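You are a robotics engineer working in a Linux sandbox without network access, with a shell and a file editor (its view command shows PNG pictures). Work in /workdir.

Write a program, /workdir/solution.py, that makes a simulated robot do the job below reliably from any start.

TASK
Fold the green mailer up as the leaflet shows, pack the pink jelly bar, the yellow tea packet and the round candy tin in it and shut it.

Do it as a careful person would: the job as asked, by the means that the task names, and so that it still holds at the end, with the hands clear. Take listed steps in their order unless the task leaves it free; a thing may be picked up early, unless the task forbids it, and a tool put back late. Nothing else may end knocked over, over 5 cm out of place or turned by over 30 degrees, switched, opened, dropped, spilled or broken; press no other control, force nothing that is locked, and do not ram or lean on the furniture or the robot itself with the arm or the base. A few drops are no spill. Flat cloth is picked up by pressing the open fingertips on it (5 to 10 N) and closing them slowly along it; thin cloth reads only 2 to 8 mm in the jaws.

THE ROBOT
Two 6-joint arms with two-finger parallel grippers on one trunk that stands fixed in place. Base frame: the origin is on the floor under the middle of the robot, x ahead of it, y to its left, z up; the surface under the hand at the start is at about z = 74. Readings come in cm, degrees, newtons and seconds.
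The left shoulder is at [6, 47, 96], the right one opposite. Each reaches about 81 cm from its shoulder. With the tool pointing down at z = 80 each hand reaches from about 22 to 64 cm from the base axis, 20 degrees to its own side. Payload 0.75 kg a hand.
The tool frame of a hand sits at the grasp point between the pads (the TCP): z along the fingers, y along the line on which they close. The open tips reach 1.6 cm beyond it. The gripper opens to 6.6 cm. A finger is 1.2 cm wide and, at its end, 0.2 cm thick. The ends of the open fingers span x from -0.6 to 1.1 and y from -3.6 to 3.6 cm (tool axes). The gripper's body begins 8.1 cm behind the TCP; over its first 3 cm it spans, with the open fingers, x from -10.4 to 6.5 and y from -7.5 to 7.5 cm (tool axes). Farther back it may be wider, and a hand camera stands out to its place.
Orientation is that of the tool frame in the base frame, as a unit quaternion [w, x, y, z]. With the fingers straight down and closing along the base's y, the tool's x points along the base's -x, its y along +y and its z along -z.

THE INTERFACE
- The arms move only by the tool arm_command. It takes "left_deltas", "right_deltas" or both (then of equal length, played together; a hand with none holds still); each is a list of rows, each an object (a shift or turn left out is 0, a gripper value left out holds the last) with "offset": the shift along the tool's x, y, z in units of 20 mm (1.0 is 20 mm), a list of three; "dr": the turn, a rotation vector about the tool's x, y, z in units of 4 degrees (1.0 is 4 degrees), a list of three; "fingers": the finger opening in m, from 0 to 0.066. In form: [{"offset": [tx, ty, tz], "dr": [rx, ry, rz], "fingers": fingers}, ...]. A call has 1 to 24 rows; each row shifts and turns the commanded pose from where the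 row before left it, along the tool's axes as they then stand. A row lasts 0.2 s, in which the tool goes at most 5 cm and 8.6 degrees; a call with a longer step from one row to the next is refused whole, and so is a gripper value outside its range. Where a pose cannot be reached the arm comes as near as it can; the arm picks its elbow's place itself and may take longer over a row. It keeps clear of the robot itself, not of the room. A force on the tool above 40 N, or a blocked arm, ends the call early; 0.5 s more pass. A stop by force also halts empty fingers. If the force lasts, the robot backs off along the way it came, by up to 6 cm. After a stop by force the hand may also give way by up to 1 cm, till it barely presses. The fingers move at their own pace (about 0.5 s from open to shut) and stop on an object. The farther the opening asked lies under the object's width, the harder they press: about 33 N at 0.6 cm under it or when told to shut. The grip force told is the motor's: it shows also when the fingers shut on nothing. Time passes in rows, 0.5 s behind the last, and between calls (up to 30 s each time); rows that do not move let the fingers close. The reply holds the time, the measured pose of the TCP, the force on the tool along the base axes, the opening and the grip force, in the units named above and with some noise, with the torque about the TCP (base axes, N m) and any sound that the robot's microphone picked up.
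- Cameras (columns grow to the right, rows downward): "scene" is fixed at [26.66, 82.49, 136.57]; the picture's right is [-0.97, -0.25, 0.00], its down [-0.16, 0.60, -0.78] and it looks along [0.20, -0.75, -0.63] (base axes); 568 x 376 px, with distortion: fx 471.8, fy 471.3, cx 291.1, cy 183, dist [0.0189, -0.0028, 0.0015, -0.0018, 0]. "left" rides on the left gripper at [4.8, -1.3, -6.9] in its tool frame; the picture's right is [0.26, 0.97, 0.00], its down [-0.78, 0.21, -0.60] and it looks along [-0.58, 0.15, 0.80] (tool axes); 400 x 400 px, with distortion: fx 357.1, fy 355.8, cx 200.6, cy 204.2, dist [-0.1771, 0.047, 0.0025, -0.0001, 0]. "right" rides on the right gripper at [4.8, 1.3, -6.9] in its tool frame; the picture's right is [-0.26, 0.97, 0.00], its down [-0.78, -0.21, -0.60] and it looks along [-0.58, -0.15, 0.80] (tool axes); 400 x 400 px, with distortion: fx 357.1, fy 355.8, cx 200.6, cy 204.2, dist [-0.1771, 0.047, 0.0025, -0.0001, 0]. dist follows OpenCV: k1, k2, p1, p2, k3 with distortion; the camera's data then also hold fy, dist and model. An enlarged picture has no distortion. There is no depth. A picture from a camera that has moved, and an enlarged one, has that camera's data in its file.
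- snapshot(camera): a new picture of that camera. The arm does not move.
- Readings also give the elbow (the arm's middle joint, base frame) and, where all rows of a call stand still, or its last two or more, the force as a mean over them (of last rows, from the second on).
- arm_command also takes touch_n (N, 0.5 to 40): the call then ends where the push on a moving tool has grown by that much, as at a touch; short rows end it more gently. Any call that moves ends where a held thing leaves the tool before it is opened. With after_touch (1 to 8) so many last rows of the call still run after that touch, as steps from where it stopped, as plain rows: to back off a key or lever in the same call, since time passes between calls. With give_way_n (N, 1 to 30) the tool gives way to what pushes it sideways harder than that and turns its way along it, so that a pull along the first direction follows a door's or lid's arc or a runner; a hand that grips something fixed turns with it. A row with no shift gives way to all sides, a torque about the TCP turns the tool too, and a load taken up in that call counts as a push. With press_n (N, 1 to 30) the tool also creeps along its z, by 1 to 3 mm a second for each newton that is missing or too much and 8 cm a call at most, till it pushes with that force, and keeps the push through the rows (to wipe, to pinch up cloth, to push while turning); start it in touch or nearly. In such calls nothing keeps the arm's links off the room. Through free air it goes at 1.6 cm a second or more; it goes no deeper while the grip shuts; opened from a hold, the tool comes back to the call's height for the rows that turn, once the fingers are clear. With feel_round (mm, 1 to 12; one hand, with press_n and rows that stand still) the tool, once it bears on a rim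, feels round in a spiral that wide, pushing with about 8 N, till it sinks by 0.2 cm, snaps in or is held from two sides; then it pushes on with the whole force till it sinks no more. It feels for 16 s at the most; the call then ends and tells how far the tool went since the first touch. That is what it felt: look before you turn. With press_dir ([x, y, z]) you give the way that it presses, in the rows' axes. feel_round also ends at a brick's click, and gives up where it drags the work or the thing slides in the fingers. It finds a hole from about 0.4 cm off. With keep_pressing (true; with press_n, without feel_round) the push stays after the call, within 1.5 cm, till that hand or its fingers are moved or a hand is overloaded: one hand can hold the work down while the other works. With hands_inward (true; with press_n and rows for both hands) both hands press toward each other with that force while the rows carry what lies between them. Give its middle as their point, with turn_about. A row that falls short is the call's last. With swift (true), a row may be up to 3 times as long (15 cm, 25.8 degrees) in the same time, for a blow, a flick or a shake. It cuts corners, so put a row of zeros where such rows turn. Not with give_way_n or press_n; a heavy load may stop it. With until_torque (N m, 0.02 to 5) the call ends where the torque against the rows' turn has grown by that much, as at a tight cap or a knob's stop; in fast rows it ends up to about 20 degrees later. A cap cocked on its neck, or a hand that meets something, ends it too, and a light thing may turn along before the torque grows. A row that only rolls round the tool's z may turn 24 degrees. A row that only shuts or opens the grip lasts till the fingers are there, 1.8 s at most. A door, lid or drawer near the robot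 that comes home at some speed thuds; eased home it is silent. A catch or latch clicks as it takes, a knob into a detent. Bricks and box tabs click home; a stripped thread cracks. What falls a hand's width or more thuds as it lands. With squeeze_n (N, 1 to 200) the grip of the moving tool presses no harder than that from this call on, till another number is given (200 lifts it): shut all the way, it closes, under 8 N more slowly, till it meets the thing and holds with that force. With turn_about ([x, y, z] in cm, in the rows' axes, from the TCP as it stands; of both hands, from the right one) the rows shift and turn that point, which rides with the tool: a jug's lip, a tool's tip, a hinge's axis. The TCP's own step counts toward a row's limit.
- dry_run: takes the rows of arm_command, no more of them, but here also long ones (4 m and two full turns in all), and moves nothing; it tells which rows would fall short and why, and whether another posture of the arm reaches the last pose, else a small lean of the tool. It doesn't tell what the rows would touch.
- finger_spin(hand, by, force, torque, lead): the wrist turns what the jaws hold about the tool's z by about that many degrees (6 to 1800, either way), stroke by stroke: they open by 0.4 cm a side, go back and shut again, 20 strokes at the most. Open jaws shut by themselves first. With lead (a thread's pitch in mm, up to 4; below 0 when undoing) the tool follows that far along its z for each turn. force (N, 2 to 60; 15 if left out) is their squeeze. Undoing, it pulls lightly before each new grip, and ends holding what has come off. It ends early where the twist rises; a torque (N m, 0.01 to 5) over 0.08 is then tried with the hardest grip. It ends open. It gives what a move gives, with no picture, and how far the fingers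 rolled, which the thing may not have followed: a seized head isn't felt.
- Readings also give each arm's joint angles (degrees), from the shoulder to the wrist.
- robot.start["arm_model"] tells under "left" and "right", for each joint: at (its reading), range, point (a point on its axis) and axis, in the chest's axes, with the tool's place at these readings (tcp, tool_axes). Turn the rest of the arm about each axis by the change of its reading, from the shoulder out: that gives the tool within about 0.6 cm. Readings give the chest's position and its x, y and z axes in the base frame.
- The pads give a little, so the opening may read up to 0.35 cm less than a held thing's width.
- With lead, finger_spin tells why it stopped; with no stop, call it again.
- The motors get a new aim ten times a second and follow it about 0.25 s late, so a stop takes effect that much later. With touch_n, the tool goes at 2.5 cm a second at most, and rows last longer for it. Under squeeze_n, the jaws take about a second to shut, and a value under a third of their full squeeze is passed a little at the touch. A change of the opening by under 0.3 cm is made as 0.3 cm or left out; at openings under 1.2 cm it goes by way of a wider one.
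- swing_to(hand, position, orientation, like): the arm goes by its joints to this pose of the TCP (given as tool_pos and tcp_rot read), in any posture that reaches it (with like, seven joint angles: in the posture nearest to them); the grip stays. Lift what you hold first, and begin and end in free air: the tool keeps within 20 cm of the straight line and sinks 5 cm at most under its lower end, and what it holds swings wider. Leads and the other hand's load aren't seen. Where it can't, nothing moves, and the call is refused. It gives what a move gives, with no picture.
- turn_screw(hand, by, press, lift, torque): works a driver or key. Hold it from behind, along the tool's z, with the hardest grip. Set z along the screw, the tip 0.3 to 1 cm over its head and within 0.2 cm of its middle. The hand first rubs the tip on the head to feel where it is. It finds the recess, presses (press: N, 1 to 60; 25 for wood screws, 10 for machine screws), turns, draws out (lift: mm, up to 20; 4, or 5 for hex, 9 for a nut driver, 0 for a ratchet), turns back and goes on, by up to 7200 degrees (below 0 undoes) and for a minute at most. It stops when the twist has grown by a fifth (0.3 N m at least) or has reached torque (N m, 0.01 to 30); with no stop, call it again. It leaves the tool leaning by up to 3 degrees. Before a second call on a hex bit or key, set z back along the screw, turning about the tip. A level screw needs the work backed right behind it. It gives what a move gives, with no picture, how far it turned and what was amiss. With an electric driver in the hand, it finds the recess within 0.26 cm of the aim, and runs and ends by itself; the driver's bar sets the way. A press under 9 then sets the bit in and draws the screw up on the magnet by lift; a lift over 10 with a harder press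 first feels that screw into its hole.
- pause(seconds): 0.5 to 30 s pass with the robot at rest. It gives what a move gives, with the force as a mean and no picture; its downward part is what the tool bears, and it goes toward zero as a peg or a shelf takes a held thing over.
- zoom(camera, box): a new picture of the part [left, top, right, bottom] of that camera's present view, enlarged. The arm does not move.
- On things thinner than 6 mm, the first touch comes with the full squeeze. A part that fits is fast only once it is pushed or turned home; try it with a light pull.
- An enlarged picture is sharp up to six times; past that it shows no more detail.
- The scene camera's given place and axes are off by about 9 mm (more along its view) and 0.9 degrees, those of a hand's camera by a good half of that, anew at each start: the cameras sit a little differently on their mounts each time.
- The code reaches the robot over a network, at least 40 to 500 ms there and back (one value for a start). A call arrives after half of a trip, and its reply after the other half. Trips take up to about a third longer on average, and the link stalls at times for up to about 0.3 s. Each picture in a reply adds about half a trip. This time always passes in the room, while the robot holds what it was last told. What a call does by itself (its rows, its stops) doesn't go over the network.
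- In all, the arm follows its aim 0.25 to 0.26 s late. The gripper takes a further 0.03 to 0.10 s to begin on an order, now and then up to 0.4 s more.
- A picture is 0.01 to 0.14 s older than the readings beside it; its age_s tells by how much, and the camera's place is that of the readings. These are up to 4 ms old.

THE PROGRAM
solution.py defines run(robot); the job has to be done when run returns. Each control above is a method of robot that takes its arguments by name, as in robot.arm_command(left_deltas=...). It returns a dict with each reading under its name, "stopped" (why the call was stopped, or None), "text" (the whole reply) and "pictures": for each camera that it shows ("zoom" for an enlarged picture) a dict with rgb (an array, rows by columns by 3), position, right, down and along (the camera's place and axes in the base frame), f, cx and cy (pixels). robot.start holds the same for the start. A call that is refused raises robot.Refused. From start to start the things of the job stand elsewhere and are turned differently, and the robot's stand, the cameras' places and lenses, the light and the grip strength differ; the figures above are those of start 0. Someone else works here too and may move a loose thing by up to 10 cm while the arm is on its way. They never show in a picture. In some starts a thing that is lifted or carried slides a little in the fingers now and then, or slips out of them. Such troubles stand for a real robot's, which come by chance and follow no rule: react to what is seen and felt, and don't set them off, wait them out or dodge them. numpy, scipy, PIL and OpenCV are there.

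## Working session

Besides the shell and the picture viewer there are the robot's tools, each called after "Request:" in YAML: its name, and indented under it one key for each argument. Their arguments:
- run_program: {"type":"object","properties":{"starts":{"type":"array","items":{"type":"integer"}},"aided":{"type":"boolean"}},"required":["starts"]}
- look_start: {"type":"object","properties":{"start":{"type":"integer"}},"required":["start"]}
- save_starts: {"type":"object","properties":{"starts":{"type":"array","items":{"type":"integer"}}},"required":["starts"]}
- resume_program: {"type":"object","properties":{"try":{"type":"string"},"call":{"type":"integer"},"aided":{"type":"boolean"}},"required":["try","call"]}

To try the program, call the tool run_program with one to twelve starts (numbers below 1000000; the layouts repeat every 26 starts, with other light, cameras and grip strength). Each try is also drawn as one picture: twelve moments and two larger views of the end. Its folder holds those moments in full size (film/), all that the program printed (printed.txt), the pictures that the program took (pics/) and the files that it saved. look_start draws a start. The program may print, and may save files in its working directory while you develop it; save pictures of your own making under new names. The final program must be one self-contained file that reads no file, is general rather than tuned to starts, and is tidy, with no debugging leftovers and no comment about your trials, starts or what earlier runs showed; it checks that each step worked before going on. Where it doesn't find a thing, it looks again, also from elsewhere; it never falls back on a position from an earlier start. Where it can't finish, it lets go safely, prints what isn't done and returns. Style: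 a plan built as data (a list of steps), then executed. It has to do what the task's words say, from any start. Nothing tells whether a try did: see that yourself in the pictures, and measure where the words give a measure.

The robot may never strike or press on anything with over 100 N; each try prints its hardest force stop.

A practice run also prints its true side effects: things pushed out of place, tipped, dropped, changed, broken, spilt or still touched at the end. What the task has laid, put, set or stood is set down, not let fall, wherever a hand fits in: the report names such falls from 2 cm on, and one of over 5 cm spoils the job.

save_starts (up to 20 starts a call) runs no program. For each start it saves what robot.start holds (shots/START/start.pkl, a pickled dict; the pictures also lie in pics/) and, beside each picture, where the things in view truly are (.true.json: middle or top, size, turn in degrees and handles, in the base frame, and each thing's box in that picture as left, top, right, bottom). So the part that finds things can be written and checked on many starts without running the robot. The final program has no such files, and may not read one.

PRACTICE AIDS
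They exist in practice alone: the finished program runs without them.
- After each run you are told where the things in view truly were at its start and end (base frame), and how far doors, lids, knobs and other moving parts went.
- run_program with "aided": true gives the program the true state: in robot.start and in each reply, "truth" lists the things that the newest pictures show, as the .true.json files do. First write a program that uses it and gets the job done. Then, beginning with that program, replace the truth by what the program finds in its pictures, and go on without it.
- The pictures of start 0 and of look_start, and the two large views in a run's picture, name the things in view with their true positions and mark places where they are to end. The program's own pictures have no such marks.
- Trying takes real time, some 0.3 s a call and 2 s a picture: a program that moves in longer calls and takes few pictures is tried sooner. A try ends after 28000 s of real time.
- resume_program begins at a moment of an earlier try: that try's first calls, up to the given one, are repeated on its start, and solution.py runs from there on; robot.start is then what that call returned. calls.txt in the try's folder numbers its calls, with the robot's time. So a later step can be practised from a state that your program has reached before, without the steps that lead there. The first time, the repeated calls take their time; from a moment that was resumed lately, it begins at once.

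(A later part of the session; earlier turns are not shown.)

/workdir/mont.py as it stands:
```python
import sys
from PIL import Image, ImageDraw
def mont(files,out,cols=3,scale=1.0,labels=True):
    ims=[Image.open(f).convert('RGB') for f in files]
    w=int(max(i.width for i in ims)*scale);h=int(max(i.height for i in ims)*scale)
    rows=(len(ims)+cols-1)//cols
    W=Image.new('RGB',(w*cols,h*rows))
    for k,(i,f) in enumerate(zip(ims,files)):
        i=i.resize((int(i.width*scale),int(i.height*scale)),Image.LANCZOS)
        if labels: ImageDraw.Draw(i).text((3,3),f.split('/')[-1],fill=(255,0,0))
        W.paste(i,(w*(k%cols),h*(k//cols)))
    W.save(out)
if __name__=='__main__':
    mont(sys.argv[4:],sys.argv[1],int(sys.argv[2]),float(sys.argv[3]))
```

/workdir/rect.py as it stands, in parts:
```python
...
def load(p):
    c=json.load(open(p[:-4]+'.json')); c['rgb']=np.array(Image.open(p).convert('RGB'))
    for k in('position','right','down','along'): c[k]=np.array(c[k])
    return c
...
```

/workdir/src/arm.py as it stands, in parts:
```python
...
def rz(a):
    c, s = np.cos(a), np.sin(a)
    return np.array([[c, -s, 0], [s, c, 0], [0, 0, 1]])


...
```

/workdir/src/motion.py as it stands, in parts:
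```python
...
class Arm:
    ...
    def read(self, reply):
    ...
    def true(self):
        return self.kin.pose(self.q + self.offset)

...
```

```bash
cd /workdir && cat src/model.py src/vision.py src/dev.py devlib.py
```

```text
# The mailer's frame: origin on the table under the middle of its floor, x toward the lid, y to the left.
CARD = 0.3


def mirrored(half):
    return half + [(x, -y) for x, y in reversed(half)]


def mailer_panels():
    """name -> (parent, a point of the crease, the direction away from it, outline) in the flat blank."""
    notch = [(-10.75 + np.cos(a), np.sin(a)) for a in np.linspace(np.pi / 2, 0.2, 5)]
    corner = [(23.9 + 2 * np.cos(a), 4.7 + 2 * np.sin(a)) for a in np.linspace(0, np.pi / 2, 6)]
    ear = [(5.35, 8.0), (10.55, 8.0), (10.4, 10.2), (8.95, 12.5), (5.75, 12.5), (5.35, 12.1)]
    wing = [(11.15, 7.2), (20.0, 7.2), (18.3, 11.85), (15.2, 11.85), (13.6, 10.85), (12.3, 9.7), (11.5, 8.5)]
    panels = {
        "floor": (None, (0, 0), (0, 0), mirrored([(5.15, 8.33), (-5.15, 8.33)])),
        "front": ("floor", (-5.15, 0), (-1, 0), mirrored([(-5.15, 8.0), (-10.75, 8.0)] + notch)),
        "back": ("floor", (5.15, 0), (1, 0), mirrored([(10.95, 8.0), (5.15, 8.0)])),
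        "lid": ("back", (10.95, 0), (1, 0), mirrored([(20.8, 7.2), (10.95, 7.2)])),
        "flap": ("lid", (20.8, 0), (1, 0), mirrored(corner + [(20.8, 6.7)])),
    }
    for side, s in (("left", 1), ("right", -1)):
        for name, parent, crease, outline in (
                ("front ear", "front", 8.0, [(-x, y) for x, y in ear]),
                ("back ear", "back", 8.0, ear),
                ("wing", "lid", 7.2, wing),
                ("outer", "floor", 8.33, [(-5.2, 8.33), (5.2, 8.33), (5.2, 14.13), (-5.2, 14.13)]),
                ("top", side + " outer", 14.13, [(-4.8, 14.13), (4.8, 14.13), (4.8, 14.79), (-4.8, 14.79)]),
                ("inner", side + " top", 14.79, [(-4.8, 14.79), (4.8, 14.79), (4.5, 20.25), (-4.5, 20.25)])):
            panels[f"{side} {name}"] = (parent, (0, s * crease), (0, s), [(x, s * y) for x, y in outline])
    return panels


PANELS = mailer_panels()
NAMES = list(PANELS)
SLOTS = [[(x, s * y) for x, y in ((-1.05, 7.3), (1.05, 7.3), (1.05, 7.75), (-1.05, 7.75))] for s in (1, -1)]
GRID, GRID_ORIGIN = 40, np.array([-12.0, -22.0])


def panel_chart():
    """The flat blank as a raster of panel numbers (-1: no card)."""
    chart = np.full((44 * GRID, 40 * GRID), -1, np.int16)
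    shapes = [(PANELS[name][3], k) for k, name in enumerate(NAMES)] + [(slot, -1) for slot in SLOTS]
    for outline, number in shapes:
        cv2.fillPoly(chart, [np.round((np.array(outline) - GRID_ORIGIN) * GRID).astype(np.int32)], number)
    return chart


CHART = panel_chart()


def panel_at(xy):
    cell = np.round((np.nan_to_num(xy) - GRID_ORIGIN) * GRID)
    return CHART[np.clip(cell[..., 1], 0, CHART.shape[0] - 1).astype(int), np.clip(cell[..., 0], 0, CHART.shape[1] - 1).astype(int)]


def edge_samples(spacing=0.35):
    """Points on the blank's cut edges: panel number, place, outward direction."""
    found = []
    for outline, number in [(PANELS[name][3], k) for k, name in enumerate(NAMES)] + [(slot, 0) for slot in SLOTS]:
        corners = np.array(outline)
        for a, b in zip(corners, np.roll(corners, -1, axis=0)):
            count = int(round(np.linalg.norm(b - a) / spacing))
            for t in (np.arange(count) + 0.5) / max(count, 1):
                point, normal = a + (b - a) * t, unit([b[1] - a[1], a[0] - b[0]])
                for outward in (normal, -normal):
                    if panel_at(point + 0.07 * outward) < 0 and panel_at(point - 0.07 * outward) == number:
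                        found.append([number, *point, *outward])
    found = np.array(found)
    return found[:, 0].astype(int), found[:, 1:3], found[:, 3:5]


EDGE_PANEL, EDGE_POINT, EDGE_OUT = edge_samples()


def panel_frames(folds, base=np.eye(4)):
    """For each panel, the transform from the flat blank to its place with these folds (degrees)."""
    frames = {"floor": base}
    for name, (parent, crease, away, _) in PANELS.items():
        if parent:
            R = rot(np.array([away[1], -away[0], 0.0]) * np.radians(folds.get(name, 0.0)))
            pivot = np.array([*crease, CARD / 2])
            frames[name] = frames[parent] @ frame(R, pivot - R @ pivot)
    return frames


def cast(frames, origin, rays):
    """For each ray: how far (in ray lengths) it goes before it meets card, and whether that is a green face."""
    depth, green = np.full(len(rays), np.inf), np.zeros(len(rays), bool)
    for number, name in enumerate(NAMES):
        T = frames[name]
        o, d = T[:3, :3].T @ (origin - T[:3, 3]), rays @ T[:3, :3]
        rise = np.where(np.abs(d[:, 2]) < 1e-6, 1e-6, d[:, 2])
        levels = np.linspace(CARD, 0, 4) if o[2] > CARD / 2 else np.linspace(0, CARD, 4)
        for k, level in enumerate(levels):
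            t = (level - o[2]) / rise
            hit = (t > 0) & (t < depth) & (panel_at(o[:2] + t[:, None] * d[:, :2]) == number)
            depth[hit], green[hit] = t[hit], k == 0
    return depth, green


def cuboid(x, y, z):
    return np.array([[a, b, c] for a in x for b in y for c in z], float)


TIP = np.array([0.25, 0.0, 1.6])


def hand_hulls(hand, opening):
    """The gripper as convex parts (corner points in the tool's frame)."""
    half = opening / 2
    sections = [(1.6, (-0.35, 0.85), (0.0, 0.2)), (-3.6, (-2.3, 2.0), (0.4, 2.45)), (-5.3, (-2.9, 2.6), (0.55, 2.55)),
                (-7.0, (-1.9, 1.9), (0.6, 2.55))]
    finger = np.vstack([cuboid(x, (half + y[0], half + y[1]), [z]) for z, x, y in sections])
    side = -1.4 if hand == "left" else 1.4
    return [finger, finger * [1, -1, 1], cuboid((-2, 2), (-7.5, 7.5), (-6.9, -9.5)),
            cuboid((-3.6, 3.3), (-3, 3), (-8.3, -20)), cuboid((2, 6.5), (side - 1.2, side + 1.2), (-6.5, -8.8)),
            np.vstack([cuboid([x], (-2.2, 2.2), [z]) for x, z in ((-10.2, -8.1), (-11.7, -10.6), (-7.5, -13), (-3.6, -12.5), (-6.3, -10))])]


class View:
    """A picture without lens distortion, with the camera's stated pose and a map of the green card."""

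    def __init__(self, picture):
        rgb = np.ascontiguousarray(picture["rgb"])
        self.K = np.array([[picture["f"], 0, picture["cx"]], [0, picture.get("fy", picture["f"]), picture["cy"]], [0, 0, 1]])
        if "dist" in picture:
            rgb = cv2.undistort(rgb, self.K, np.array(picture["dist"], float))
        self.rgb = rgb
        self.height, self.width = rgb.shape[:2]
        u, _, vt = np.linalg.svd(np.array([picture["right"], picture["down"], picture["along"]], float).T)
        self.stated = frame(u @ vt, picture["position"])
        self.pose = self.stated.copy()
        self.hidden = rgb.max(axis=2) == 0
        r, g, b = cv2.GaussianBlur(rgb.astype(np.float32), (0, 0), 0.7).transpose(2, 0, 1)
        excess = np.minimum(g - r, g - (r + b) / 2)
        self.green = (excess > 0.12 * g + 2.5) & (g - b > 0.04 * g)
        core = cv2.erode(self.green.astype(np.uint8), np.ones((3, 3))).astype(np.float32)
        level = cv2.GaussianBlur(excess * core, (0, 0), 3) / (cv2.GaussianBlur(core, (0, 0), 3) + 1e-4)
        self.soft = np.where(level > 4, np.clip(excess / np.maximum(level, 4), 0, 1), 0).astype(np.float32)
        self.dark = cv2.morphologyEx(((g < 80) & ~self.green).astype(np.uint8), cv2.MORPH_OPEN, np.ones((13, 13))) > 0

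    def project(self, points, pose=None):
        local = apply(inverse(self.pose if pose is None else pose), points)
        return local[..., :2] / np.maximum(local[..., 2:], 0.5) * np.diag(self.K)[:2] + self.K[:2, 2]

    def rays(self, pixels):
        flat = (np.asarray(pixels, float) - self.K[:2, 2]) / np.diag(self.K)[:2]
        return np.concatenate([flat, np.ones_like(flat[..., :1])], axis=-1) @ self.pose[:3, :3].T

    def on_level(self, pixels, z):
        rays = self.rays(pixels)
        return self.pose[:3, 3] + rays * ((z - self.pose[2, 3]) / np.minimum(rays[..., 2:], -1e-3))

    def sample(self, image, pixels, outside=0):
        pixels = np.asarray(pixels, np.float32).reshape(len(pixels), -1, 2)
        return cv2.remap(image.astype(np.float32), pixels[..., 0], pixels[..., 1], cv2.INTER_LINEAR, borderValue=outside)

    def hide(self, hulls, margin):
        """Mark what these convex bodies cover."""
        mask = np.zeros((self.height, self.width), np.uint8)
        for hull in hulls:
            outline = cv2.convexHull(np.clip(self.project(hull), -5000, 5000).astype(np.int32))
            cv2.fillConvexPoly(mask, outline, 1)
        self.hidden = self.hidden | (cv2.distanceTransform(1 - mask, cv2.DIST_L2, 3) <= margin)


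def match_edges(view, frames, reach):
    """Pairs the mailer's visible edge points with green borders in the picture, up to reach pixels away.
    Gives their sample numbers, flat places, normals in the picture, found pixels, and the numbers looked for."""
    eye = view.pose[:3, 3]
    T = np.array([frames[name] for name in NAMES])[EDGE_PANEL]
    above = np.einsum("ni,ni->n", T[:, :3, 2], eye - T[:, :3, 3]) > CARD / 2
    flat = np.c_[EDGE_POINT, np.where(above, CARD, 0.0), np.ones(len(T))]
    points = np.einsum("nij,nj->ni", T, flat)[:, :3]
    outward = np.einsum("nij,nj->ni", T[:, :3, :2], EDGE_OUT)
    pixels = view.project(points)
    along = view.project(points + 0.1 * np.cross(T[:, :3, 2], outward)) - pixels
    normal = along[:, ::-1] * [1, -1] / (np.linalg.norm(along, axis=1, keepdims=True) + 1e-9)
    normal *= np.sign(np.sum(normal * (view.project(points + 0.1 * outward) - pixels), axis=1))[:, None]
    keep = np.flatnonzero((pixels > 4).all(axis=1) & (pixels < [view.width - 5, view.height - 5]).all(axis=1))
    if len(keep):
        probes = pixels[keep, None] + normal[keep, None] * np.array([-2.5, -0.7, 0.9, 2.2])[:, None]
        depth, green = (v.reshape(-1, 4) for v in cast(frames, eye, view.rays(probes).reshape(-1, 3)))
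        own = (points[keep] - eye) @ view.pose[:3, 2]
        clear = view.sample(view.hidden, probes).max(axis=1) == 0
        keep = keep[clear & green[:, :2].all(axis=1) & ~green[:, 2:].any(axis=1) & (np.abs(depth[:, 1] - own) < 0.5)]
    if not len(keep):
        return keep, flat[keep], normal[keep], pixels[keep], keep
    steps = np.arange(-reach - 3, reach + 3.01, 0.5)
    trail = pixels[keep, None] + normal[keep, None] * steps[:, None]
    profile = view.sample(view.soft, trail)
    blocked = view.sample(view.hidden | view.dark, trail, 1) > 0
    fall = (profile[:, :-8] + profile[:, 1:-7] - profile[:, 7:-1] - profile[:, 8:]) / 2
    fall[blocked[:, :-8] | blocked[:, 8:]] = 0
    best = np.argmax(fall * np.exp(-0.5 * (steps[4:-4] / reach) ** 2), axis=1)
    rows = np.arange(len(keep))
    window = profile[rows[:, None], best[:, None] + np.arange(9)]
    drop = np.maximum(window[:, :-1] - window[:, 1:], 0) ** 2
    offset = steps[best] + (drop @ (np.arange(8) * 0.5 + 0.25)) / (drop.sum(axis=1) + 1e-9)
    good = fall[rows, best] > 0.45
    hit = keep[good]
    return hit, flat[hit], normal[hit], pixels[hit] + normal[hit] * offset[good, None], keep


def edge_errors(view, pose, frames, match):
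    numbers, flat, normal, found = match[:4]
    T = np.array([frames[name] for name in NAMES])[EDGE_PANEL[numbers]]
    return np.sum((view.project(np.einsum("nij,nj->ni", T, flat)[:, :3], pose) - found) * normal, axis=1)


def refine(values, spread, errors, matcher, reaches):
    """Robust least squares round a prior (values, spread), matching anew for each reach.
    Gives the new values and their covariance."""
    prior, values = np.array(values, float), np.array(values, float)
    information = np.diag(1 / np.array(spread, float) ** 2) if np.ndim(spread) == 1 else np.linalg.inv(spread)
    nudge = 1e-3 * np.sqrt(np.diag(np.linalg.inv(information)))
    for reach in reaches:
        matches = matcher(values, reach)
        error = errors(values, matches)
        slope = np.array([(errors(values + np.eye(len(values))[k] * nudge[k], matches) - error) / nudge[k]
                          for k in range(len(values))]).T
        step = np.zeros(len(values))
        for scale in np.geomspace(max(reach / 2, 1.0), max(reach / 6, 0.8), 5):
            weight = 1 / (1 + ((error + slope @ step) / scale) ** 2) ** 2 / (2 * scale) ** 2
            normal = slope.T @ (slope * weight[:, None]) + information
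            step = -np.linalg.solve(normal, slope.T @ (weight * error) + information @ (values - prior))
        values = values + step
    return values, np.linalg.inv(normal)


def nudged(pose, change):
    """The pose shifted and turned (base axes) about its own origin."""
    return frame(rot(change[3:]) @ pose[:3, :3], pose[:3, 3] + change[:3])


import pickle
LOG = []


class Spy:
    """Development only: records every call."""
    def __init__(self, robot):
        self.r = robot
        self.start = robot.start
        self.Refused = robot.Refused
        self.last = robot.start
        self.n = 0

    def __getattr__(self, name):
        def call(**kw):
            r = getattr(self.r, name)(**kw)
            self.n += 1
            self.last = r
            return r
        return call


def truth_box(truth):
    th = {t['name']: t for t in truth}
    m = th['green mailer']
    a = np.radians(m['yaw'] + 90)
    return frame(rz(a), [m['centre'][0], m['centre'][1], TABLE_Z])


def angles(truth):
    return {t['name'][13:]: t['now'] for t in truth if 'now' in t}


def say(*a):
    with open('log.txt', 'a') as f:
        print(*a, file=f)


def fine_box(truth):
    P = []; Q = []
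    ref = {'back wall': (5.15, 0), 'front wall': (-5.15, 0)}
    for n, s in (('left', 1), ('right', -1)):
        ref.update({n + ' outer wall': (0, s * 8.33)})
    for t in truth:
        if t['name'][13:] in ref: P.append(ref[t['name'][13:]]); Q.append(t['pivot'][:2])
    if len(P) < 3:
        return truth_box(truth)
    P = np.array(P); Q = np.array(Q); p = P - P.mean(0); q = Q - Q.mean(0)
    a = np.arctan2((p[:, 0] * q[:, 1] - p[:, 1] * q[:, 0]).sum(), (p * q).sum())
    return frame(rz(a), [*(Q.mean(0) - rz(a)[:2, :2] @ P.mean(0)), 74])


def brief(truth):
    m = [t for t in truth if t['name'] == 'green mailer']
    s = ' '.join(''.join(w[0] for w in k.split()) + f'={v:.0f}' for k, v in sorted(angles(truth).items()) if abs(v) >= 1)
    return (f"{m[0]['centre']} {m[0]['yaw']} t{m[0]['tilt']} " if m else '') + s


def zoom_at(robot, cam, p, size):
    d = np.array(p) - cam['position']; z = d @ cam['along']
    u = cam['cx'] + cam['f'] * d @ cam['right'] / z; v = cam['cy'] + cam['f'] * d @ cam['down'] / z
    w = size / 2 * cam['f'] / z
    return robot.zoom(camera='scene', box=[int(max(u - w, 0)), int(max(v - w * .66, 0)), int(min(u + w, 568)), int(min(v + w * .66, 376))])


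def at(point, R, tip=TIP):
    return frame(R, np.asarray(point, float) - R @ tip)
import sys,pickle,json,glob
import numpy as np
np.set_printoptions(precision=2,suppress=True,linewidth=170)
src=''.join(open(f'/workdir/src/{n}.py').read() for n in ['arm','motion','model','vision','dev'])
exec(src)
from PIL import Image, ImageDraw
def fine_box(truth):
    B=truth_box(truth); P=[];Q=[]
    ref={'back wall':(5.15,0),'front wall':(-5.15,0),'lid':(10.95,0)}
    for n,s in(('left',1),('right',-1)):
        ref.update({n+' outer wall':(0,s*8.33),n+' wall top':(0,s*14.13),n+' inner wall':(0,s*14.79),n+' back ear':(8.13,s*8),n+' front ear':(-8.13,s*8)})
    for t in truth:
        if t['name'][13:] in ref: P.append(ref[t['name'][13:]]);Q.append(t['pivot'][:2])
    P=np.array(P);Q=np.array(Q);p=P-P.mean(0);q=Q-Q.mean(0)
    a=np.arctan2((p[:,0]*q[:,1]-p[:,1]*q[:,0]).sum(),(p*q).sum())
    return frame(rz(a),[*(Q.mean(0)-rz(a)[:2,:2]@P.mean(0)),74])
def overlay(view,frames,match=None,s=1):
    im=cv2.resize(view.rgb,None,fx=s,fy=s,interpolation=cv2.INTER_CUBIC).copy()
    if match is None: match=match_edges(view,frames,3)
    T=np.array([frames[n] for n in NAMES])[EDGE_PANEL]
    above = np.einsum("ni,ni->n", T[:, :3, 2], view.pose[:3,3] - T[:, :3, 3]) > CARD / 2
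    px=view.project(np.einsum('nij,nj->ni',T,np.c_[EDGE_POINT,np.where(above,CARD,0),np.ones(len(T))])[:,:3])
    for k in match[4]:
        cv2.circle(im,tuple(np.round((px[k]+.5)*s-.5).astype(int)),1,(255,0,0) if k in match[0] else (0,0,255),-1)
    return im
def sheet(ims,cols,path='/workdir/v/a.png'):
    h=max(i.shape[0] for i in ims);w=max(i.shape[1] for i in ims)
    W=np.zeros((h*((len(ims)+cols-1)//cols),w*cols,3),np.uint8)
    for k,i in enumerate(ims): W[h*(k//cols):h*(k//cols)+i.shape[0],w*(k%cols):w*(k%cols)+i.shape[1]]=i
    Image.fromarray(W).save(path)
def loadpic(p):
    c=json.load(open(p[:-4]+'.json')); c['rgb']=np.array(Image.open(p).convert('RGB')); return c
```

```bash
cd /workdir && cat src/x_2.py src/x_3.py; cat t_cal2.py; ls start0/pics shots/0 shots/0/pics 2>/dev/null; python3 -c "
import json
t=json.load(open('shots/0/pics/000_scene.true.json')) if False else None
import glob
for f in glob.glob('shots/0/**/*.json',recursive=True): print(f)
"
```

```text
import time

def run(robot):
    np.set_printoptions(precision=2, suppress=True, linewidth=160)
    robot = Spy(robot)
    A = Arms(robot)
    B = fine_box(robot.start['truth'])
    cam = robot.start['pictures']['scene']
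    A['left'].offset = np.radians([-0.2, -0.6, 0.6, 0.3, -0.2, 1.9])
    A['right'].offset = np.radians([-0.1, -0.3, 0.4, 1, -0.6, 2.3])
    t0 = time.time()
    def go(h, pts, R, tip=TIP, opening=None, step=1.0, **kw):
        cur = A[h].true; path = []
        for p in pts:
            T = B @ at(p, R(p) if callable(R) else R, tip); path += line(cur, T, step); cur = T
        A.play({h: path}, {h: opening} if opening is not None else None, **kw)
        say(robot.n, robot.last['time'], round(time.time() - t0), h[0], np.array(pts[-1]), 'got', apply(inverse(B) @ A[h].true, tip), A[h].force, brief(robot.last['truth']))
    RR = tool_axes(90, (0, -30))
    RL = tool_axes(0, (0, 50))
    tipL = np.array([0.25, 3.4, 1.6])
    A.swing('right', B @ at([0, -6.5, 4], RR))
    A.swing('left', B @ at([2.5, 22, 4], RL, tipL))
    go('right', [[0, -6.5, 1.0]], RR, opening=0)
    go('right', [[0, -6.8, -0.3]], RR, step=0.4)
    B = fine_box(robot.last['truth'])
    go('left', [[2.5, 21.0, 0.25]], RL, tipL)
    go('left', [[2.5, 20.0, 0.2]], RL, tipL, step=0.3)
    go('left', [[2.5, 19.9, 0.8], [2.5, 19.5, 1.6]], RL, tipL, step=0.3)
    def arc(a, r): return [2.5, 8.33 + r * np.cos(np.radians(a)), r * np.sin(np.radians(a))]
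    go('left', [[2.5, 18.6, 2.6]], RL, tipL, step=0.3)
    go('left', [[2.5, 18.0, 2.4]], RL, tipL, step=0.3)
    go('left', [arc(25, 10), arc(35, 9.5)], RL, tipL, step=0.6)
    zoom_at(robot, cam, apply(B, [2.5, 12, 1]), 36)
    go('left', [arc(20, 9.5), arc(5, 9.5)], RL, tipL, step=1)
    prev = 5
    for top in (55, 80, 105, 130, 150):
        go('left', [arc(a, 9.3) for a in range(prev, top + 1, 5)], RL, tipL, step=1.5)
        if top in (105, 150): zoom_at(robot, cam, apply(B, [2.5, 8, 3]), 36)
        prev = max(top - 70, 5)
        go('left', [arc(a, 9.3) for a in range(top, prev - 1, -10)], RL, tipL, step=2)
    robot.pause(seconds=8); say(brief(robot.last['truth']))
    zoom_at(robot, cam, apply(B, [2.5, 8, 3]), 36)
import time, os

def run(robot):
    np.set_printoptions(precision=2, suppress=True, linewidth=160)
    say(os.getcwd(), os.path.exists('/workdir/runs'), list(robot.start), list(robot.start['pictures']))
    s0 = pickle.loads(START0)
    robot.start.setdefault('arm_model', s0['arm_model'])
    robot = Spy(robot)
    A = Arms(robot)
    B = frame(rz(np.radians(-10.3)), [32.55, 3.05, 74])
    cam = s0['cam']
    A['left'].offset = np.radians([-0.2, -0.6, 0.6, 0.3, -0.2, 1.9])
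    t0 = time.time()
    def go(h, pts, R, tip=TIP, opening=None, step=1.0, **kw):
        cur = A[h].true; path = []
        for p in pts:
            T = B @ at(p, R(p) if callable(R) else R, tip); path += line(cur, T, step); cur = T
        A.play({h: path}, {h: opening} if opening is not None else None, **kw)
        say(robot.n, robot.last['time'], round(time.time() - t0), h[0], np.array(pts[-1]), 'got', apply(inverse(B) @ A[h].true, tip), A[h].force, brief(robot.last['truth']))
    RL = tool_axes(0, (0, 50))
    tipL = np.array([0.25, 3.4, 1.6])
    A.take(robot.arm_command(left_deltas=[{'offset': [0, 0, -1.0]}] * 2))
    say(brief(robot.last['truth']))
    A.swing('left', B @ at([2.5, 24, 6], RL, tipL))
    say(brief(robot.last['truth']))
    go('left', [[2.5, 22, 0.7], [2.5, 18.3, 0.6]], RL, tipL, step=1.5)
    def arc(a, r): return [2.5, 8.33 + r * np.cos(np.radians(a)), r * np.sin(np.radians(a))]
    go('left', [arc(20, 9.6), arc(35, 9.2)], RL, tipL, step=1)
    zoom_at(robot, cam, apply(B, [2.5, 12, 1]), 36)
    go('left', [arc(20, 9.2), arc(4, 9.2)], RL, tipL, step=2)
    prev = 5
    for top in (55, 80, 105, 125, 145):
        go('left', [arc(a, 8.8) for a in range(prev, top + 1, 10)] + [arc(top, 8.8)], RL, tipL, step=2)
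        if top in (80, 105, 145): zoom_at(robot, cam, apply(B, [2.5, 8, 3]), 36)
        prev = max(top - 80, 5)
        go('left', [arc(a, 8.8) for a in range(top, prev, -10)] + [arc(prev, 8.8)], RL, tipL, step=2)
    robot.pause(seconds=5); say(brief(robot.last['truth']))
    zoom_at(robot, cam, apply(B, [2.5, 8, 3]), 36)
from devlib import *
from scipy.optimize import least_squares
res=pickle.load(open('v/cal.pkl','rb'))
for run in ['006_start6','006_start1']:
  log=pickle.load(open(f'runs/{run}/log.pkl','rb'))
  for h in HANDS:
    K=Kinematics(h,log[0][2])
    D=[(e[1],e[2],e[3],View(e[5]).stated,P) for r,e,P,B,f in res if r==run and e[0]==h and f>0.3]
    mount=[inverse(d[2])@d[3] for d in D]
    def grav(q):
        el,wr,T=K.links(q); rad=rz(q[0])[:,0]
        hand=wr+T[:3,2]*8
        t4=np.cross(hand-wr,-UP)@(rz(q[0])@ry(q[1]+q[2]-np.pi/2)@rx(q[3])[:,1])
        t3=np.cross(hand-wr,-UP)@(rz(q[0])@ry(q[1]+q[2]-np.pi/2)[:,0])
        return np.array([0,(wr-K.shoulder)@rad/45-1,(wr-el)@rad/28-1,t3/8,t4/8,0])
    for mode in ['off','off+base','off+grav','off+sign','off+way','all']:
        def f(x,raw=False):
            out=[]
            for (q,way,pose,st,P),M in zip(D,mount):
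                g=grav(q)
                qq=q+x[:6]+x[15:21]*g+x[21:27]*way+x[27:33]*np.tanh(g*8)*[0,0,0,1,1,0]
                T=K.pose(qq)@inverse(K.pose(q))@pose
                T[:3,3]+=x[12:15]
                C=T@nudged(M,x[6:12])
                tipc=inverse(M)@np.r_[TIP,1]
                out.append(np.r_[((C@tipc)-(P@tipc))[:3],np.degrees(rotvec(C[:3,:3]@P[:3,:3].T))])
            out=np.array(out)
            if raw: return out
            sd=np.r_[[.06]*6,[.4]*3,[.01]*3,[1 if mode in('off+base','all') else 1e-4]*3,[.02 if mode in('off+grav','all') else 1e-6]*6,[.01 if mode in('off+way','all') else 1e-6]*6,[.02 if mode in('off+sign','all') else 1e-6]*6]
            return np.r_[(out/[.07,.07,.07,.25,.25,.25]).ravel(),x/sd]
        r=least_squares(f,np.zeros(33),x_scale=0.01); x=r.x
        print(run[-1],h[0],mode.ljust(8),'rms',np.sqrt((f(x,True)**2).mean(0)),'dq',np.degrees(x[:6]).round(1),'mnt',x[6:9].round(2),np.degrees(x[9:12]).round(1),x[12:15] if 'base' in mode or mode=='all' else '',np.degrees(x[15:21]).round(1) if mode in('off+grav','all') else '',np.degrees(x[21:27]).round(1) if mode in('off+way','all') else '',np.degrees(x[30:32]).round(1) if mode in('off+sign','all') else '')
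shots/0:
pics
start.pkl

shots/0/pics:
000_left.json
000_left.png
000_left.true.json
000_right.json
000_right.png
000_right.true.json
000_scene.json
000_scene.png
000_scene.true.json

start0/pics:
000_left.json
000_left.png
000_right.json
000_right.png
000_scene.json
000_scene.png
shots/0/pics/000_left.json
shots/0/pics/000_scene.json
shots/0/pics/000_scene.true.json
shots/0/pics/000_right.true.json
shots/0/pics/000_left.true.json
shots/0/pics/000_right.json
```

View /workdir/start0/pics/000_scene.png

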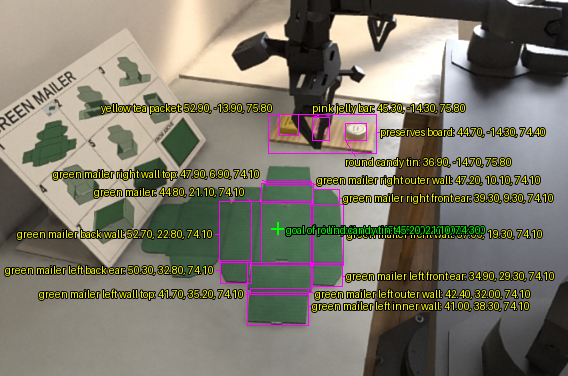

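```bash
cd /workdir && python3 -c "
import json
t=json.load(open('shots/0/pics/000_scene.true.json'))
t=t if isinstance(t,list) else t.get('things',t)
for x in t: print(x)
" | cut -c1-420; ls runs/003_start0/pics runs/004_start0/pics runs/005_start0/pics | head -80
```

```text
{'name': 'green mailer', 'centre': [44.8, 21.1, 74.1], 'size': [16.6, 10.3, 0.3], 'yaw': -78.0, 'tilt': 0, 'foot_top_z': [74.0, 74.3], 'box': [251, 201, 313, 265]}
{'name': 'pink jelly bar', 'centre': [45.3, -14.3, 75.8], 'size': [8.0, 3.4, 1.8], 'yaw': -87.0, 'tilt': 0, 'foot_top_z': [74.9, 76.7], 'box': [312, 117, 329, 140]}
{'name': 'green mailer inside', 'top': [45.2, 21.1, 74.3], 'size': [12.2, 7.6], 'yaw': -78.0}
{'name': 'yellow tea packet', 'centre': [52.9, -13.9, 75.8], 'size': [6.6, 4.4, 1.8], 'yaw': -87.0, 'tilt': 0, 'foot_top_z': [74.9, 76.7], 'box': [279, 114, 298, 135]}
{'name': 'round candy tin', 'centre': [36.9, -14.7, 75.8], 'size': [5.0, 5.0, 1.8], 'yaw': -87.0, 'tilt': 0, 'foot_top_z': [74.9, 76.7], 'box': [345, 123, 366, 140]}
{'name': 'green mailer front wall', 'centre': [37.0, 19.3, 74.1], 'moves': 'turns', 'axis': [-0.22, 0.98, 0.0], 'pivot': [39.8, 19.9, 74.1], 'now': -0.0, 'shut_open': [90.0, 0.0], 'box': [310, 204, 343, 265]}
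{'name': 'green mailer left front ear', 'centre': [34.9, 29.3, 74.1], 'handles': [[34.9, 31.1, 74.1]], 'moves': 'turns', 'axis': [0.98, 0.22, 0.0], 'pivot': [35.1, 27.1, 74.1], 'now': -0.0, 'shut_open': [90.0, 0.0], 'box': [312, 263, 342, 286]}
{'name': 'green mailer left outer wall', 'centre': [42.4, 32.0, 74.1], 'moves': 'turns', 'axis': [0.98, 0.22, 0.0], 'pivot': [43.0, 29.2, 74.1], 'now': -0.0, 'shut_open': [90.0, 0.0], 'box': [247, 262, 311, 292]}
{'name': 'green mailer left wall top', 'centre': [41.7, 35.2, 74.1], 'moves': 'turns', 'axis': [0.98, 0.22, 0.0], 'pivot': [41.7, 34.8, 74.1], 'now': -0.0, 'shut_open': [90.0, 0.0], 'box': [250, 288, 308, 294]}
{'name': 'preserves board', 'centre': [44.7, -14.3, 74.4], 'size': [12.0, 25.0, 0.9], 'yaw': -87.0, 'tilt': 0, 'foot_top_z': [74.0, 74.9], 'box': [268, 114, 376, 153]}
{'name': 'green mailer left inner wall', 'centre': [41.0, 38.3, 74.1], 'handles': [[40.5, 40.3, 74.1]], 'moves': 'turns', 'axis': [0.98, 0.22, 0.0], 'pivot': [41.6, 35.5, 74.1], 'now': -0.0, 'shut_open': [90.0, 0.0], 'box': [247, 292, 308, 325]}
{'name': 'green mailer back wall', 'centre': [52.7, 22.8, 74.1], 'moves': 'turns', 'axis': [0.22, -0.98, 0.0], 'pivot': [49.8, 22.2, 74.1], 'now': -0.0, 'shut_open': [90.0, 0.0], 'box': [219, 201, 261, 262]}
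{'name': 'green mailer left back ear', 'centre': [50.3, 32.8, 74.1], 'handles': [[49.6, 34.3, 74.1]], 'moves': 'turns', 'axis': [0.98, 0.22, 0.0], 'pivot': [51.0, 30.6, 74.1], 'now': 0.0, 'shut_open': [90.0, 0.0], 'box': [220, 260, 251, 283]}
{'name': 'green mailer right front ear', 'centre': [39.3, 9.3, 74.1], 'handles': [[40.0, 7.8, 74.1]], 'moves': 'turns', 'axis': [-0.98, -0.22, 0.0], 'pivot': [38.6, 11.5, 74.1], 'now': -0.0, 'shut_open': [90.0, 0.0], 'box': [313, 189, 339, 204]}
{'name': 'green mailer right outer wall', 'centre': [47.2, 10.1, 74.1], 'moves': 'turns', 'axis': [-0.98, -0.22, 0.0], 'pivot': [46.6, 12.9, 74.1], 'now': -0.0, 'shut_open': [90.0, 0.0], 'box': [261, 183, 313, 203]}
{'name': 'green mailer right wall top', 'centre': [47.9, 6.9, 74.1], 'moves': 'turns', 'axis': [-0.98, -0.22, 0.0], 'pivot': [47.8, 7.3, 74.1], 'now': -0.0, 'shut_open': [90.0, 0.0], 'box': [266, 181, 311, 185]}
runs/003_start0/pics:
000_left.json
000_left.png
000_right.json
000_right.png
000_scene.json
000_scene.png
001_zoom.json
001_zoom.png
002_zoom.json
002_zoom.png
003_zoom.json
003_zoom.png
004_zoom.json
004_zoom.png
005_zoom.json
005_zoom.png
006_zoom.json
006_zoom.png
007_zoom.json
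007_zoom.png
008_zoom.json
008_zoom.png

runs/004_start0/pics:
000_left.json
000_left.png
000_right.json
000_right.png
000_scene.json
000_scene.png

runs/005_start0/pics:
000_left.json
000_left.png
000_right.json
000_right.png
000_scene.json
000_scene.png
074_zoom.json
074_zoom.png
075_left.json
075_left.png
079_zoom.json
079_zoom.png
080_left.json
080_left.png
084_zoom.json
084_zoom.png
085_left.json
085_left.png
089_zoom.json
089_zoom.png
090_left.json
090_left.png
```

```bash
cd /workdir && python3 mont.py v/a.png 3 0.8 runs/003_start0/pics/00[1-6]_zoom.png
```

```text
(no output)
```

View /workdir/v/a.png

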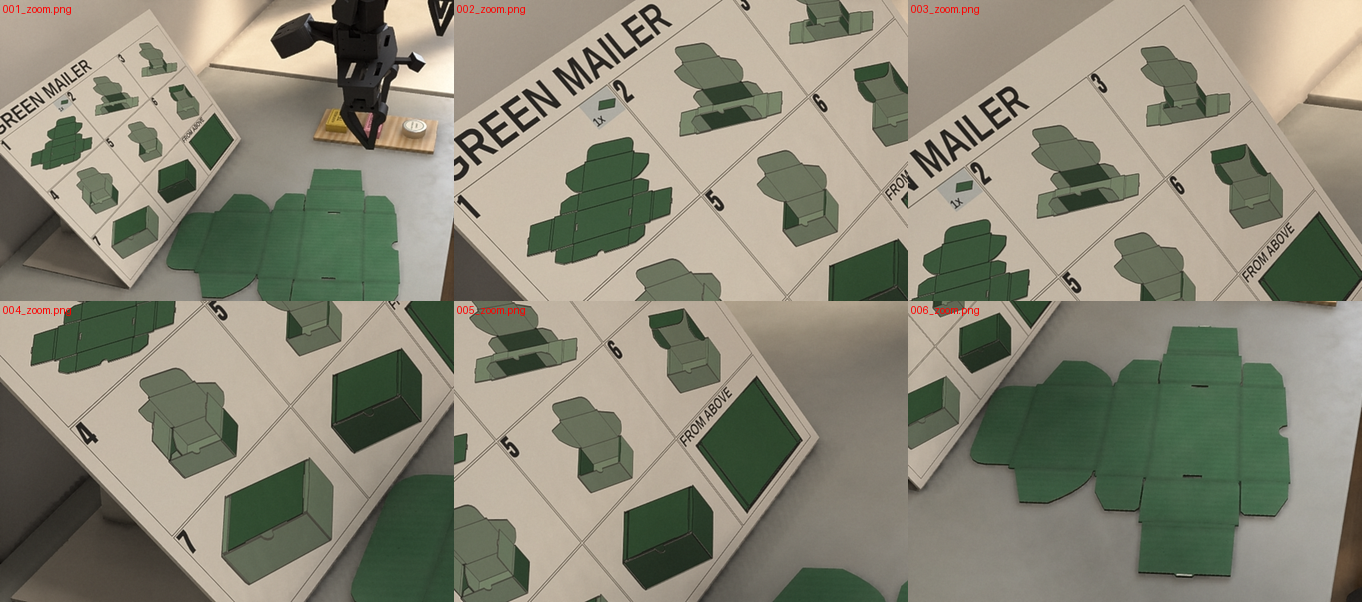

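```bash
cd /workdir
cat > t_lay.py <<'E'
from devlib import *
for s in range(26):
    st=pickle.load(open(f'shots/{s}/start.pkl','rb'))
    T={}
    for c in ('left','right','scene'):
        for t in json.load(open(f'shots/{s}/pics/000_{c}.true.json')): T[t['name']]=t
    m=T['green mailer']; b=T.get('preserves board')
    a=np.radians(b['yaw']); C=np.array(b['centre'][:2])+np.array([[i*6,j*12.5] for i in(1,-1) for j in(1,-1)])@rz(a)[:2,:2].T
    it=[T[n] for n in('pink jelly bar','yellow tea packet','round candy tin') if n in T]
    print(s,'mailer',m['centre'][:2],int(m['yaw']+90),'board',b['centre'][:2],int(b['yaw']),'ymax %.1f at x %.0f, x %.0f..%.0f'%(C[:,1].max(),C[C[:,1].argmax(),0],C[:,0].min(),C[:,0].max()),'cam',np.round(st['pictures']['scene']['position']),[n for n in T if 'mailer' not in n and n not in('pink jelly bar','yellow tea packet','round candy tin','preserves board')],[int(i['yaw']) for i in it])
print(st['arm_model']['left']['range'],st['arm_model']['right']['range'])
E
python3 t_lay.py; python3 -c "import mujoco" ; python3 t_cal2.py | grep ' off  '; cat rect.py
```

```text
6 l off      rms [0.08 0.1  0.06 0.23 0.22 0.12] dq [-0.2 -0.6  0.6  0.3 -0.2  1.9] mnt [-0.51  0.29  0.41] [-0.4 -0.   0. ]    
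6 r off      rms [0.16 0.2  0.11 0.41 0.76 0.33] dq [-0.1 -0.3  0.4  1.  -0.6  2.3] mnt [-0.94  0.    1.1 ] [-0.2 -0.6  0. ]    
1 l off      rms [0.09 0.18 0.11 0.39 0.27 0.08] dq [-0.2  0.8 -1.1  0.7  1.4 -2. ] mnt [-0.05  0.05 -0.27] [-0.1  0.  -0.1]    
1 r off      rms [0.1  0.12 0.15 0.47 0.4  0.11] dq [-1.6 -0.3  0.1  4.8  0.4  2.4] mnt [ 0.09 -0.06  0.24] [-0.5  0.1  0.1]    
import json, numpy as np, cv2
from PIL import Image, ImageDraw
def load(p):
    c=json.load(open(p[:-4]+'.json')); c['rgb']=np.array(Image.open(p).convert('RGB'))
    for k in('position','right','down','along'): c[k]=np.array(c[k])
    return c
def proj(c,P):
    d=P-c['position']; z=d@c['along']; x=d@c['right']/z; y=d@c['down']/z
    if 'dist' in c:
        k1,k2,p1,p2,k3=c['dist']; r2=x*x+y*y; g=1+k1*r2+k2*r2*r2
        x,y=x*g+2*p1*x*y+p2*(r2+2*x*x), y*g+p1*(r2+2*y*y)+2*p2*x*y
    return np.stack([c['cx']+c['f']*x,c['cy']+c.get('fy',c['f'])*y],-1)
def rect(c,o,a,xr,yr,s,z=74.3):
    X,Y=np.meshgrid(np.arange(xr[0],xr[1],1/s),np.arange(yr[1],yr[0],-1/s))
    P=np.stack([o[0]+np.cos(a)*X-np.sin(a)*Y,o[1]+np.sin(a)*X+np.cos(a)*Y,X*0+z],-1)
    uv=proj(c,P).astype(np.float32)
    return cv2.remap(c['rgb'],uv[...,0],uv[...,1],cv2.INTER_CUBIC)
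def grid(im,xr,yr,s):
    I=Image.fromarray(im); d=ImageDraw.Draw(I)
    for x in range(int(np.ceil(xr[0])),int(xr[1])+1):
        d.text(((x-xr[0])*s,2),str(x),fill=(255,255,0))
        for y in range(int(np.ceil(yr[0])),int(yr[1])+1):
            u,v=(x-xr[0])*s,(yr[1]-y)*s; d.rectangle([u-1,v-1,u,v],fill=(255,0,0))
    for y in range(int(np.ceil(yr[0])),int(yr[1])+1): d.text((2,(yr[1]-y)*s),str(y),fill=(255,255,0))
    return ITraceback (most recent call last):
  File "/workdir/t_lay.py", line 6, in <module>
    for t in json.load(open(f'shots/{s}/pics/000_{c}.true.json')): T[t['name']]=t
                                                                     ~^^^^^^^^
TypeError: string indices must be integers, not 'str'
```

```bash
cd /workdir && python3 -c "import mujoco; print(mujoco.__version__)"; echo rc $?; python3 -c "import numba" 2>&1 | tail -1; which gcc g++ cc clang; sed -i "s/for t in json.load(open(f'shots\/{s}\/pics\/000_{c}.true.json')): T/for t in json.load(open(f'shots\/{s}\/pics\/000_{c}.true.json'))['things']: T/" t_lay.py; python3 t_lay.py
```

```text
3.10.0
rc 0
ModuleNotFoundError: No module named 'numba'
0 mailer [44.8, 21.1] 12 board [44.7, -14.3] -87 ymax -7.7 at x 57, x 32..57 cam [ 27.  82. 137.] [] [-87, -87, -87]
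1 mailer [32.7, 6.1] -9 board [41.0, -24.5] -90 ymax -18.5 at x 54, x 28..54 cam [ 34.  55. 150.] [] [-90, -90, -90]which: no gcc in (/usr/local/sbin:/usr/local/bin:/usr/sbin:/usr/bin:/sbin:/bin)
which: no g++ in (/usr/local/sbin:/usr/local/bin:/usr/sbin:/usr/bin:/sbin:/bin)
which: no cc in (/usr/local/sbin:/usr/local/bin:/usr/sbin:/usr/bin:/sbin:/bin)
which: no clang in (/usr/local/sbin:/usr/local/bin:/usr/sbin:/usr/bin:/sbin:/bin)
Traceback (most recent call last):
  File "/workdir/t_lay.py", line 8, in <module>
    a=np.radians(b['yaw']); C=np.array(b['centre'][:2])+np.array([[i*6,j*12.5] for i in(1,-1) for j in(1,-1)])@rz(a)[:2,:2].T
                 ~^^^^^^^
TypeError: 'NoneType' object is not subscriptable
```

```bash
cd /workdir && python3 - <<'E'
import re
s=open('t_lay.py').read()
s=s.replace("    a=np.radians(b['yaw'])","    if b is None: b=T.get('pink jelly bar') or T.get('round candy tin') or T.get('yellow tea packet')\n    if b is None: print(s,m['centre'],m['yaw']+90,'no board'); continue\n    a=np.radians(b['yaw'])")
s=s.replace("'board',b['centre']","b['name'][:4],b['centre']")
open('t_lay.py','w').write(s)
E
python3 t_lay.py; MUJOCO_GL=osmesa python3 -c "
import mujoco
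m=mujoco.MjModel.from_xml_string('<mujoco><worldbody><light pos=\"0 0 1\"/><geom size=\".1\"/></worldbody></mujoco>');d=mujoco.MjData(m);mujoco.mj_forward(m,d)
r=mujoco.Renderer(m,100,100);r.update_scene(d);print(r.render().mean())" 2>&1 | tail -1; MUJOCO_GL=egl python3 -c "
import mujoco
m=mujoco.MjModel.from_xml_string('<mujoco><worldbody><light pos=\"0 0 1\"/><geom size=\".1\"/></worldbody></mujoco>');d=mujoco.MjData(m);mujoco.mj_forward(m,d)
r=mujoco.Renderer(m,100,100);r.update_scene(d);print(r.render().mean())" 2>&1 | tail -1
```

```text
0 mailer [44.8, 21.1] 12 pres [44.7, -14.3] -87 ymax -7.7 at x 57, x 32..57 cam [ 27.  82. 137.] [] [-87, -87, -87]
1 mailer [32.7, 6.1] -9 pres [41.0, -24.5] -90 ymax -18.5 at x 54, x 28..54 cam [ 34.  55. 150.] [] [-90, -90, -90]
2 mailer [36.0, 23.0] 5 pink [39.7, -14.1] -79 ymax -5.8 at x 51, x 26..53 cam [-46. -84. 191.] [] [-79, -79, -79]
3 mailer [37.0, 21.5] 11 pres [50.3, -9.2] 112 ymax 1.0 at x 60, x 36..64 cam [ 40.  83. 136.] [] [112, 112, 112]
4 mailer [38.6, 15.4] 12 pres [43.1, -19.2] -87 ymax -12.6 at x 55, x 30..56 cam [ 24.  69. 143.] [] [-87, -87, -87]
5 mailer [33.8, 18.4] 31 pres [33.8, -18.4] -167 ymax -4.9 at x 37, x 25..42 cam [ 27.  65. 151.] [] [-167, -167, -167]
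6 mailer [32.1, 3.1] -8 pres [38.3, -24.0] -78 ymax -15.5 at x 49, x 25..52 cam [ 24.  69. 133.] [] [-78, -78, -78]
7 mailer [38.7, 10.1] 33 pres [44.1, -21.8] 93 ymax -15.2 at x 56, x 31..57 cam [ 31.  72. 132.] [] [93, 93, 93]
8 mailer [39.0, 9.5] 17 pres [43.8, -27.6] -73 ymax -18.2 at x 54, x 30..58 cam [-10. -61. 182.] [] [-73, -73, -73]
9 mailer [32.5, 19.3] 6 pres [39.7, -17.4] 88 ymax -11.0 at x 27, x 27..52 cam [  2. 105. 149.] [] [88, 88, 88]
10 mailer [30.9, 19.2] -10 pres [36.5, -17.4] -93 ymax -10.8 at x 24, x 24..49 cam [-11. -36. 147.] [] [-93, -93, -93]
11 mailer [36.6, 8.9] 6 pres [42.0, -28.3] -12 ymax -14.8 at x 39, x 34..50 cam [ -9. -58. 188.] [] [-12, -12, -12]
12 mailer [32.1, 24.5] -4 pres [37.5, -12.6] -115 ymax -1.9 at x 29, x 24..51 cam [  4.  80. 131.] [] [-115, -115, -115]
13 mailer [33.6, 23.8] -39 pres [36.9, -11.6] -63 ymax -0.6 at x 45, x 23..51 cam [ 13.  84. 133.] [] [-63, -63, -63]
14 mailer [36.7, 11.2] 9 pink [44.5, -26.6] 71 ymax -16.9 at x 35, x 31..58 cam [ 15.  58. 147.] [] [71, 71, 71]
15 mailer [30.5, 4.7] -10 pres [36.0, -24.5] -90 ymax -18.5 at x 48, x 24..48 cam [ 18.  62. 136.] [] [-90, -90, -90]
16 mailer [27.4, 8.4] 30 pink [36.2, -24.4] -82 ymax -16.7 at x 48, x 23..49 cam [ 15.  69. 134.] [] [-82, -82, -82]
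17 mailer [32.2, 21.2] 27 pres [39.4, -9.2] -85 ymax -2.1 at x 51, x 26..52 cam [ 16.  79. 137.] [] [-85, -85, -85]
18 mailer [36.3, 14.2] -10 pink [40.5, -18.9] -83 ymax -11.4 at x 52, x 27..54 cam [-24. 109. 196.] [] [-83, -83, -83]
19 mailer [34.7, 3.8] 23 pres [35.3, -31.9] -109 ymax -22.2 at x 25, x 22..49 cam [ -9. -79. 176.] [] [-109, -109, -109]
20 mailer [28.5, 10.2] 1 pres [37.7, -22.1] -75 ymax -13.1 at x 48, x 24..51 cam [ 11.  68. 135.] [] [-75, -75, -75]
21 mailer [38.9, 12.0] 23 pres [41.0, -23.2] -107 ymax -13.8 at x 31, x 27..55 cam [ 32.  65. 146.] [] [-107, -107, -107]
22 mailer [29.1, 9.3] -32 pres [36.0, -19.5] -90 ymax -13.5 at x 48, x 24..48 cam [ -1. -39. 156.] [] [-90, -90, -90]
23 mailer [33.1, 18.1] -17 pres [36.1, -12.8] -66 ymax -2.2 at x 45, x 22..50 cam [  8.  96. 168.] [] [-66, -66, -66]
24 mailer [43.2, 17.4] 10 pres [46.0, -9.5] -90 ymax -3.5 at x 58, x 34..58 cam [-15. -41. 180.] [] [-90, -90, -90]
25 mailer [42.3, 19.7] -5 pres [51.5, -11.6] -74 ymax -2.4 at x 62, x 38..65 cam [ 20.  59. 155.] [] [-74, -74, -74]
[[-175.0, 175.0], [-104.0, 70.0], [0.0, 0.0], [2.0, 178.0], [-175.0, 175.0], [-105.0, 126.0], [-175.0, 175.0]] [[-175.0, 175.0], [-104.0, 70.0], [0.0, 0.0], [2.0, 178.0], [-175.0, 175.0], [-105.0, 126.0], [-175.0, 175.0]]
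AttributeError: 'NoneType' object has no attribute 'glGetError'
AttributeError: 'NoneType' object has no attribute 'eglQueryString'
```

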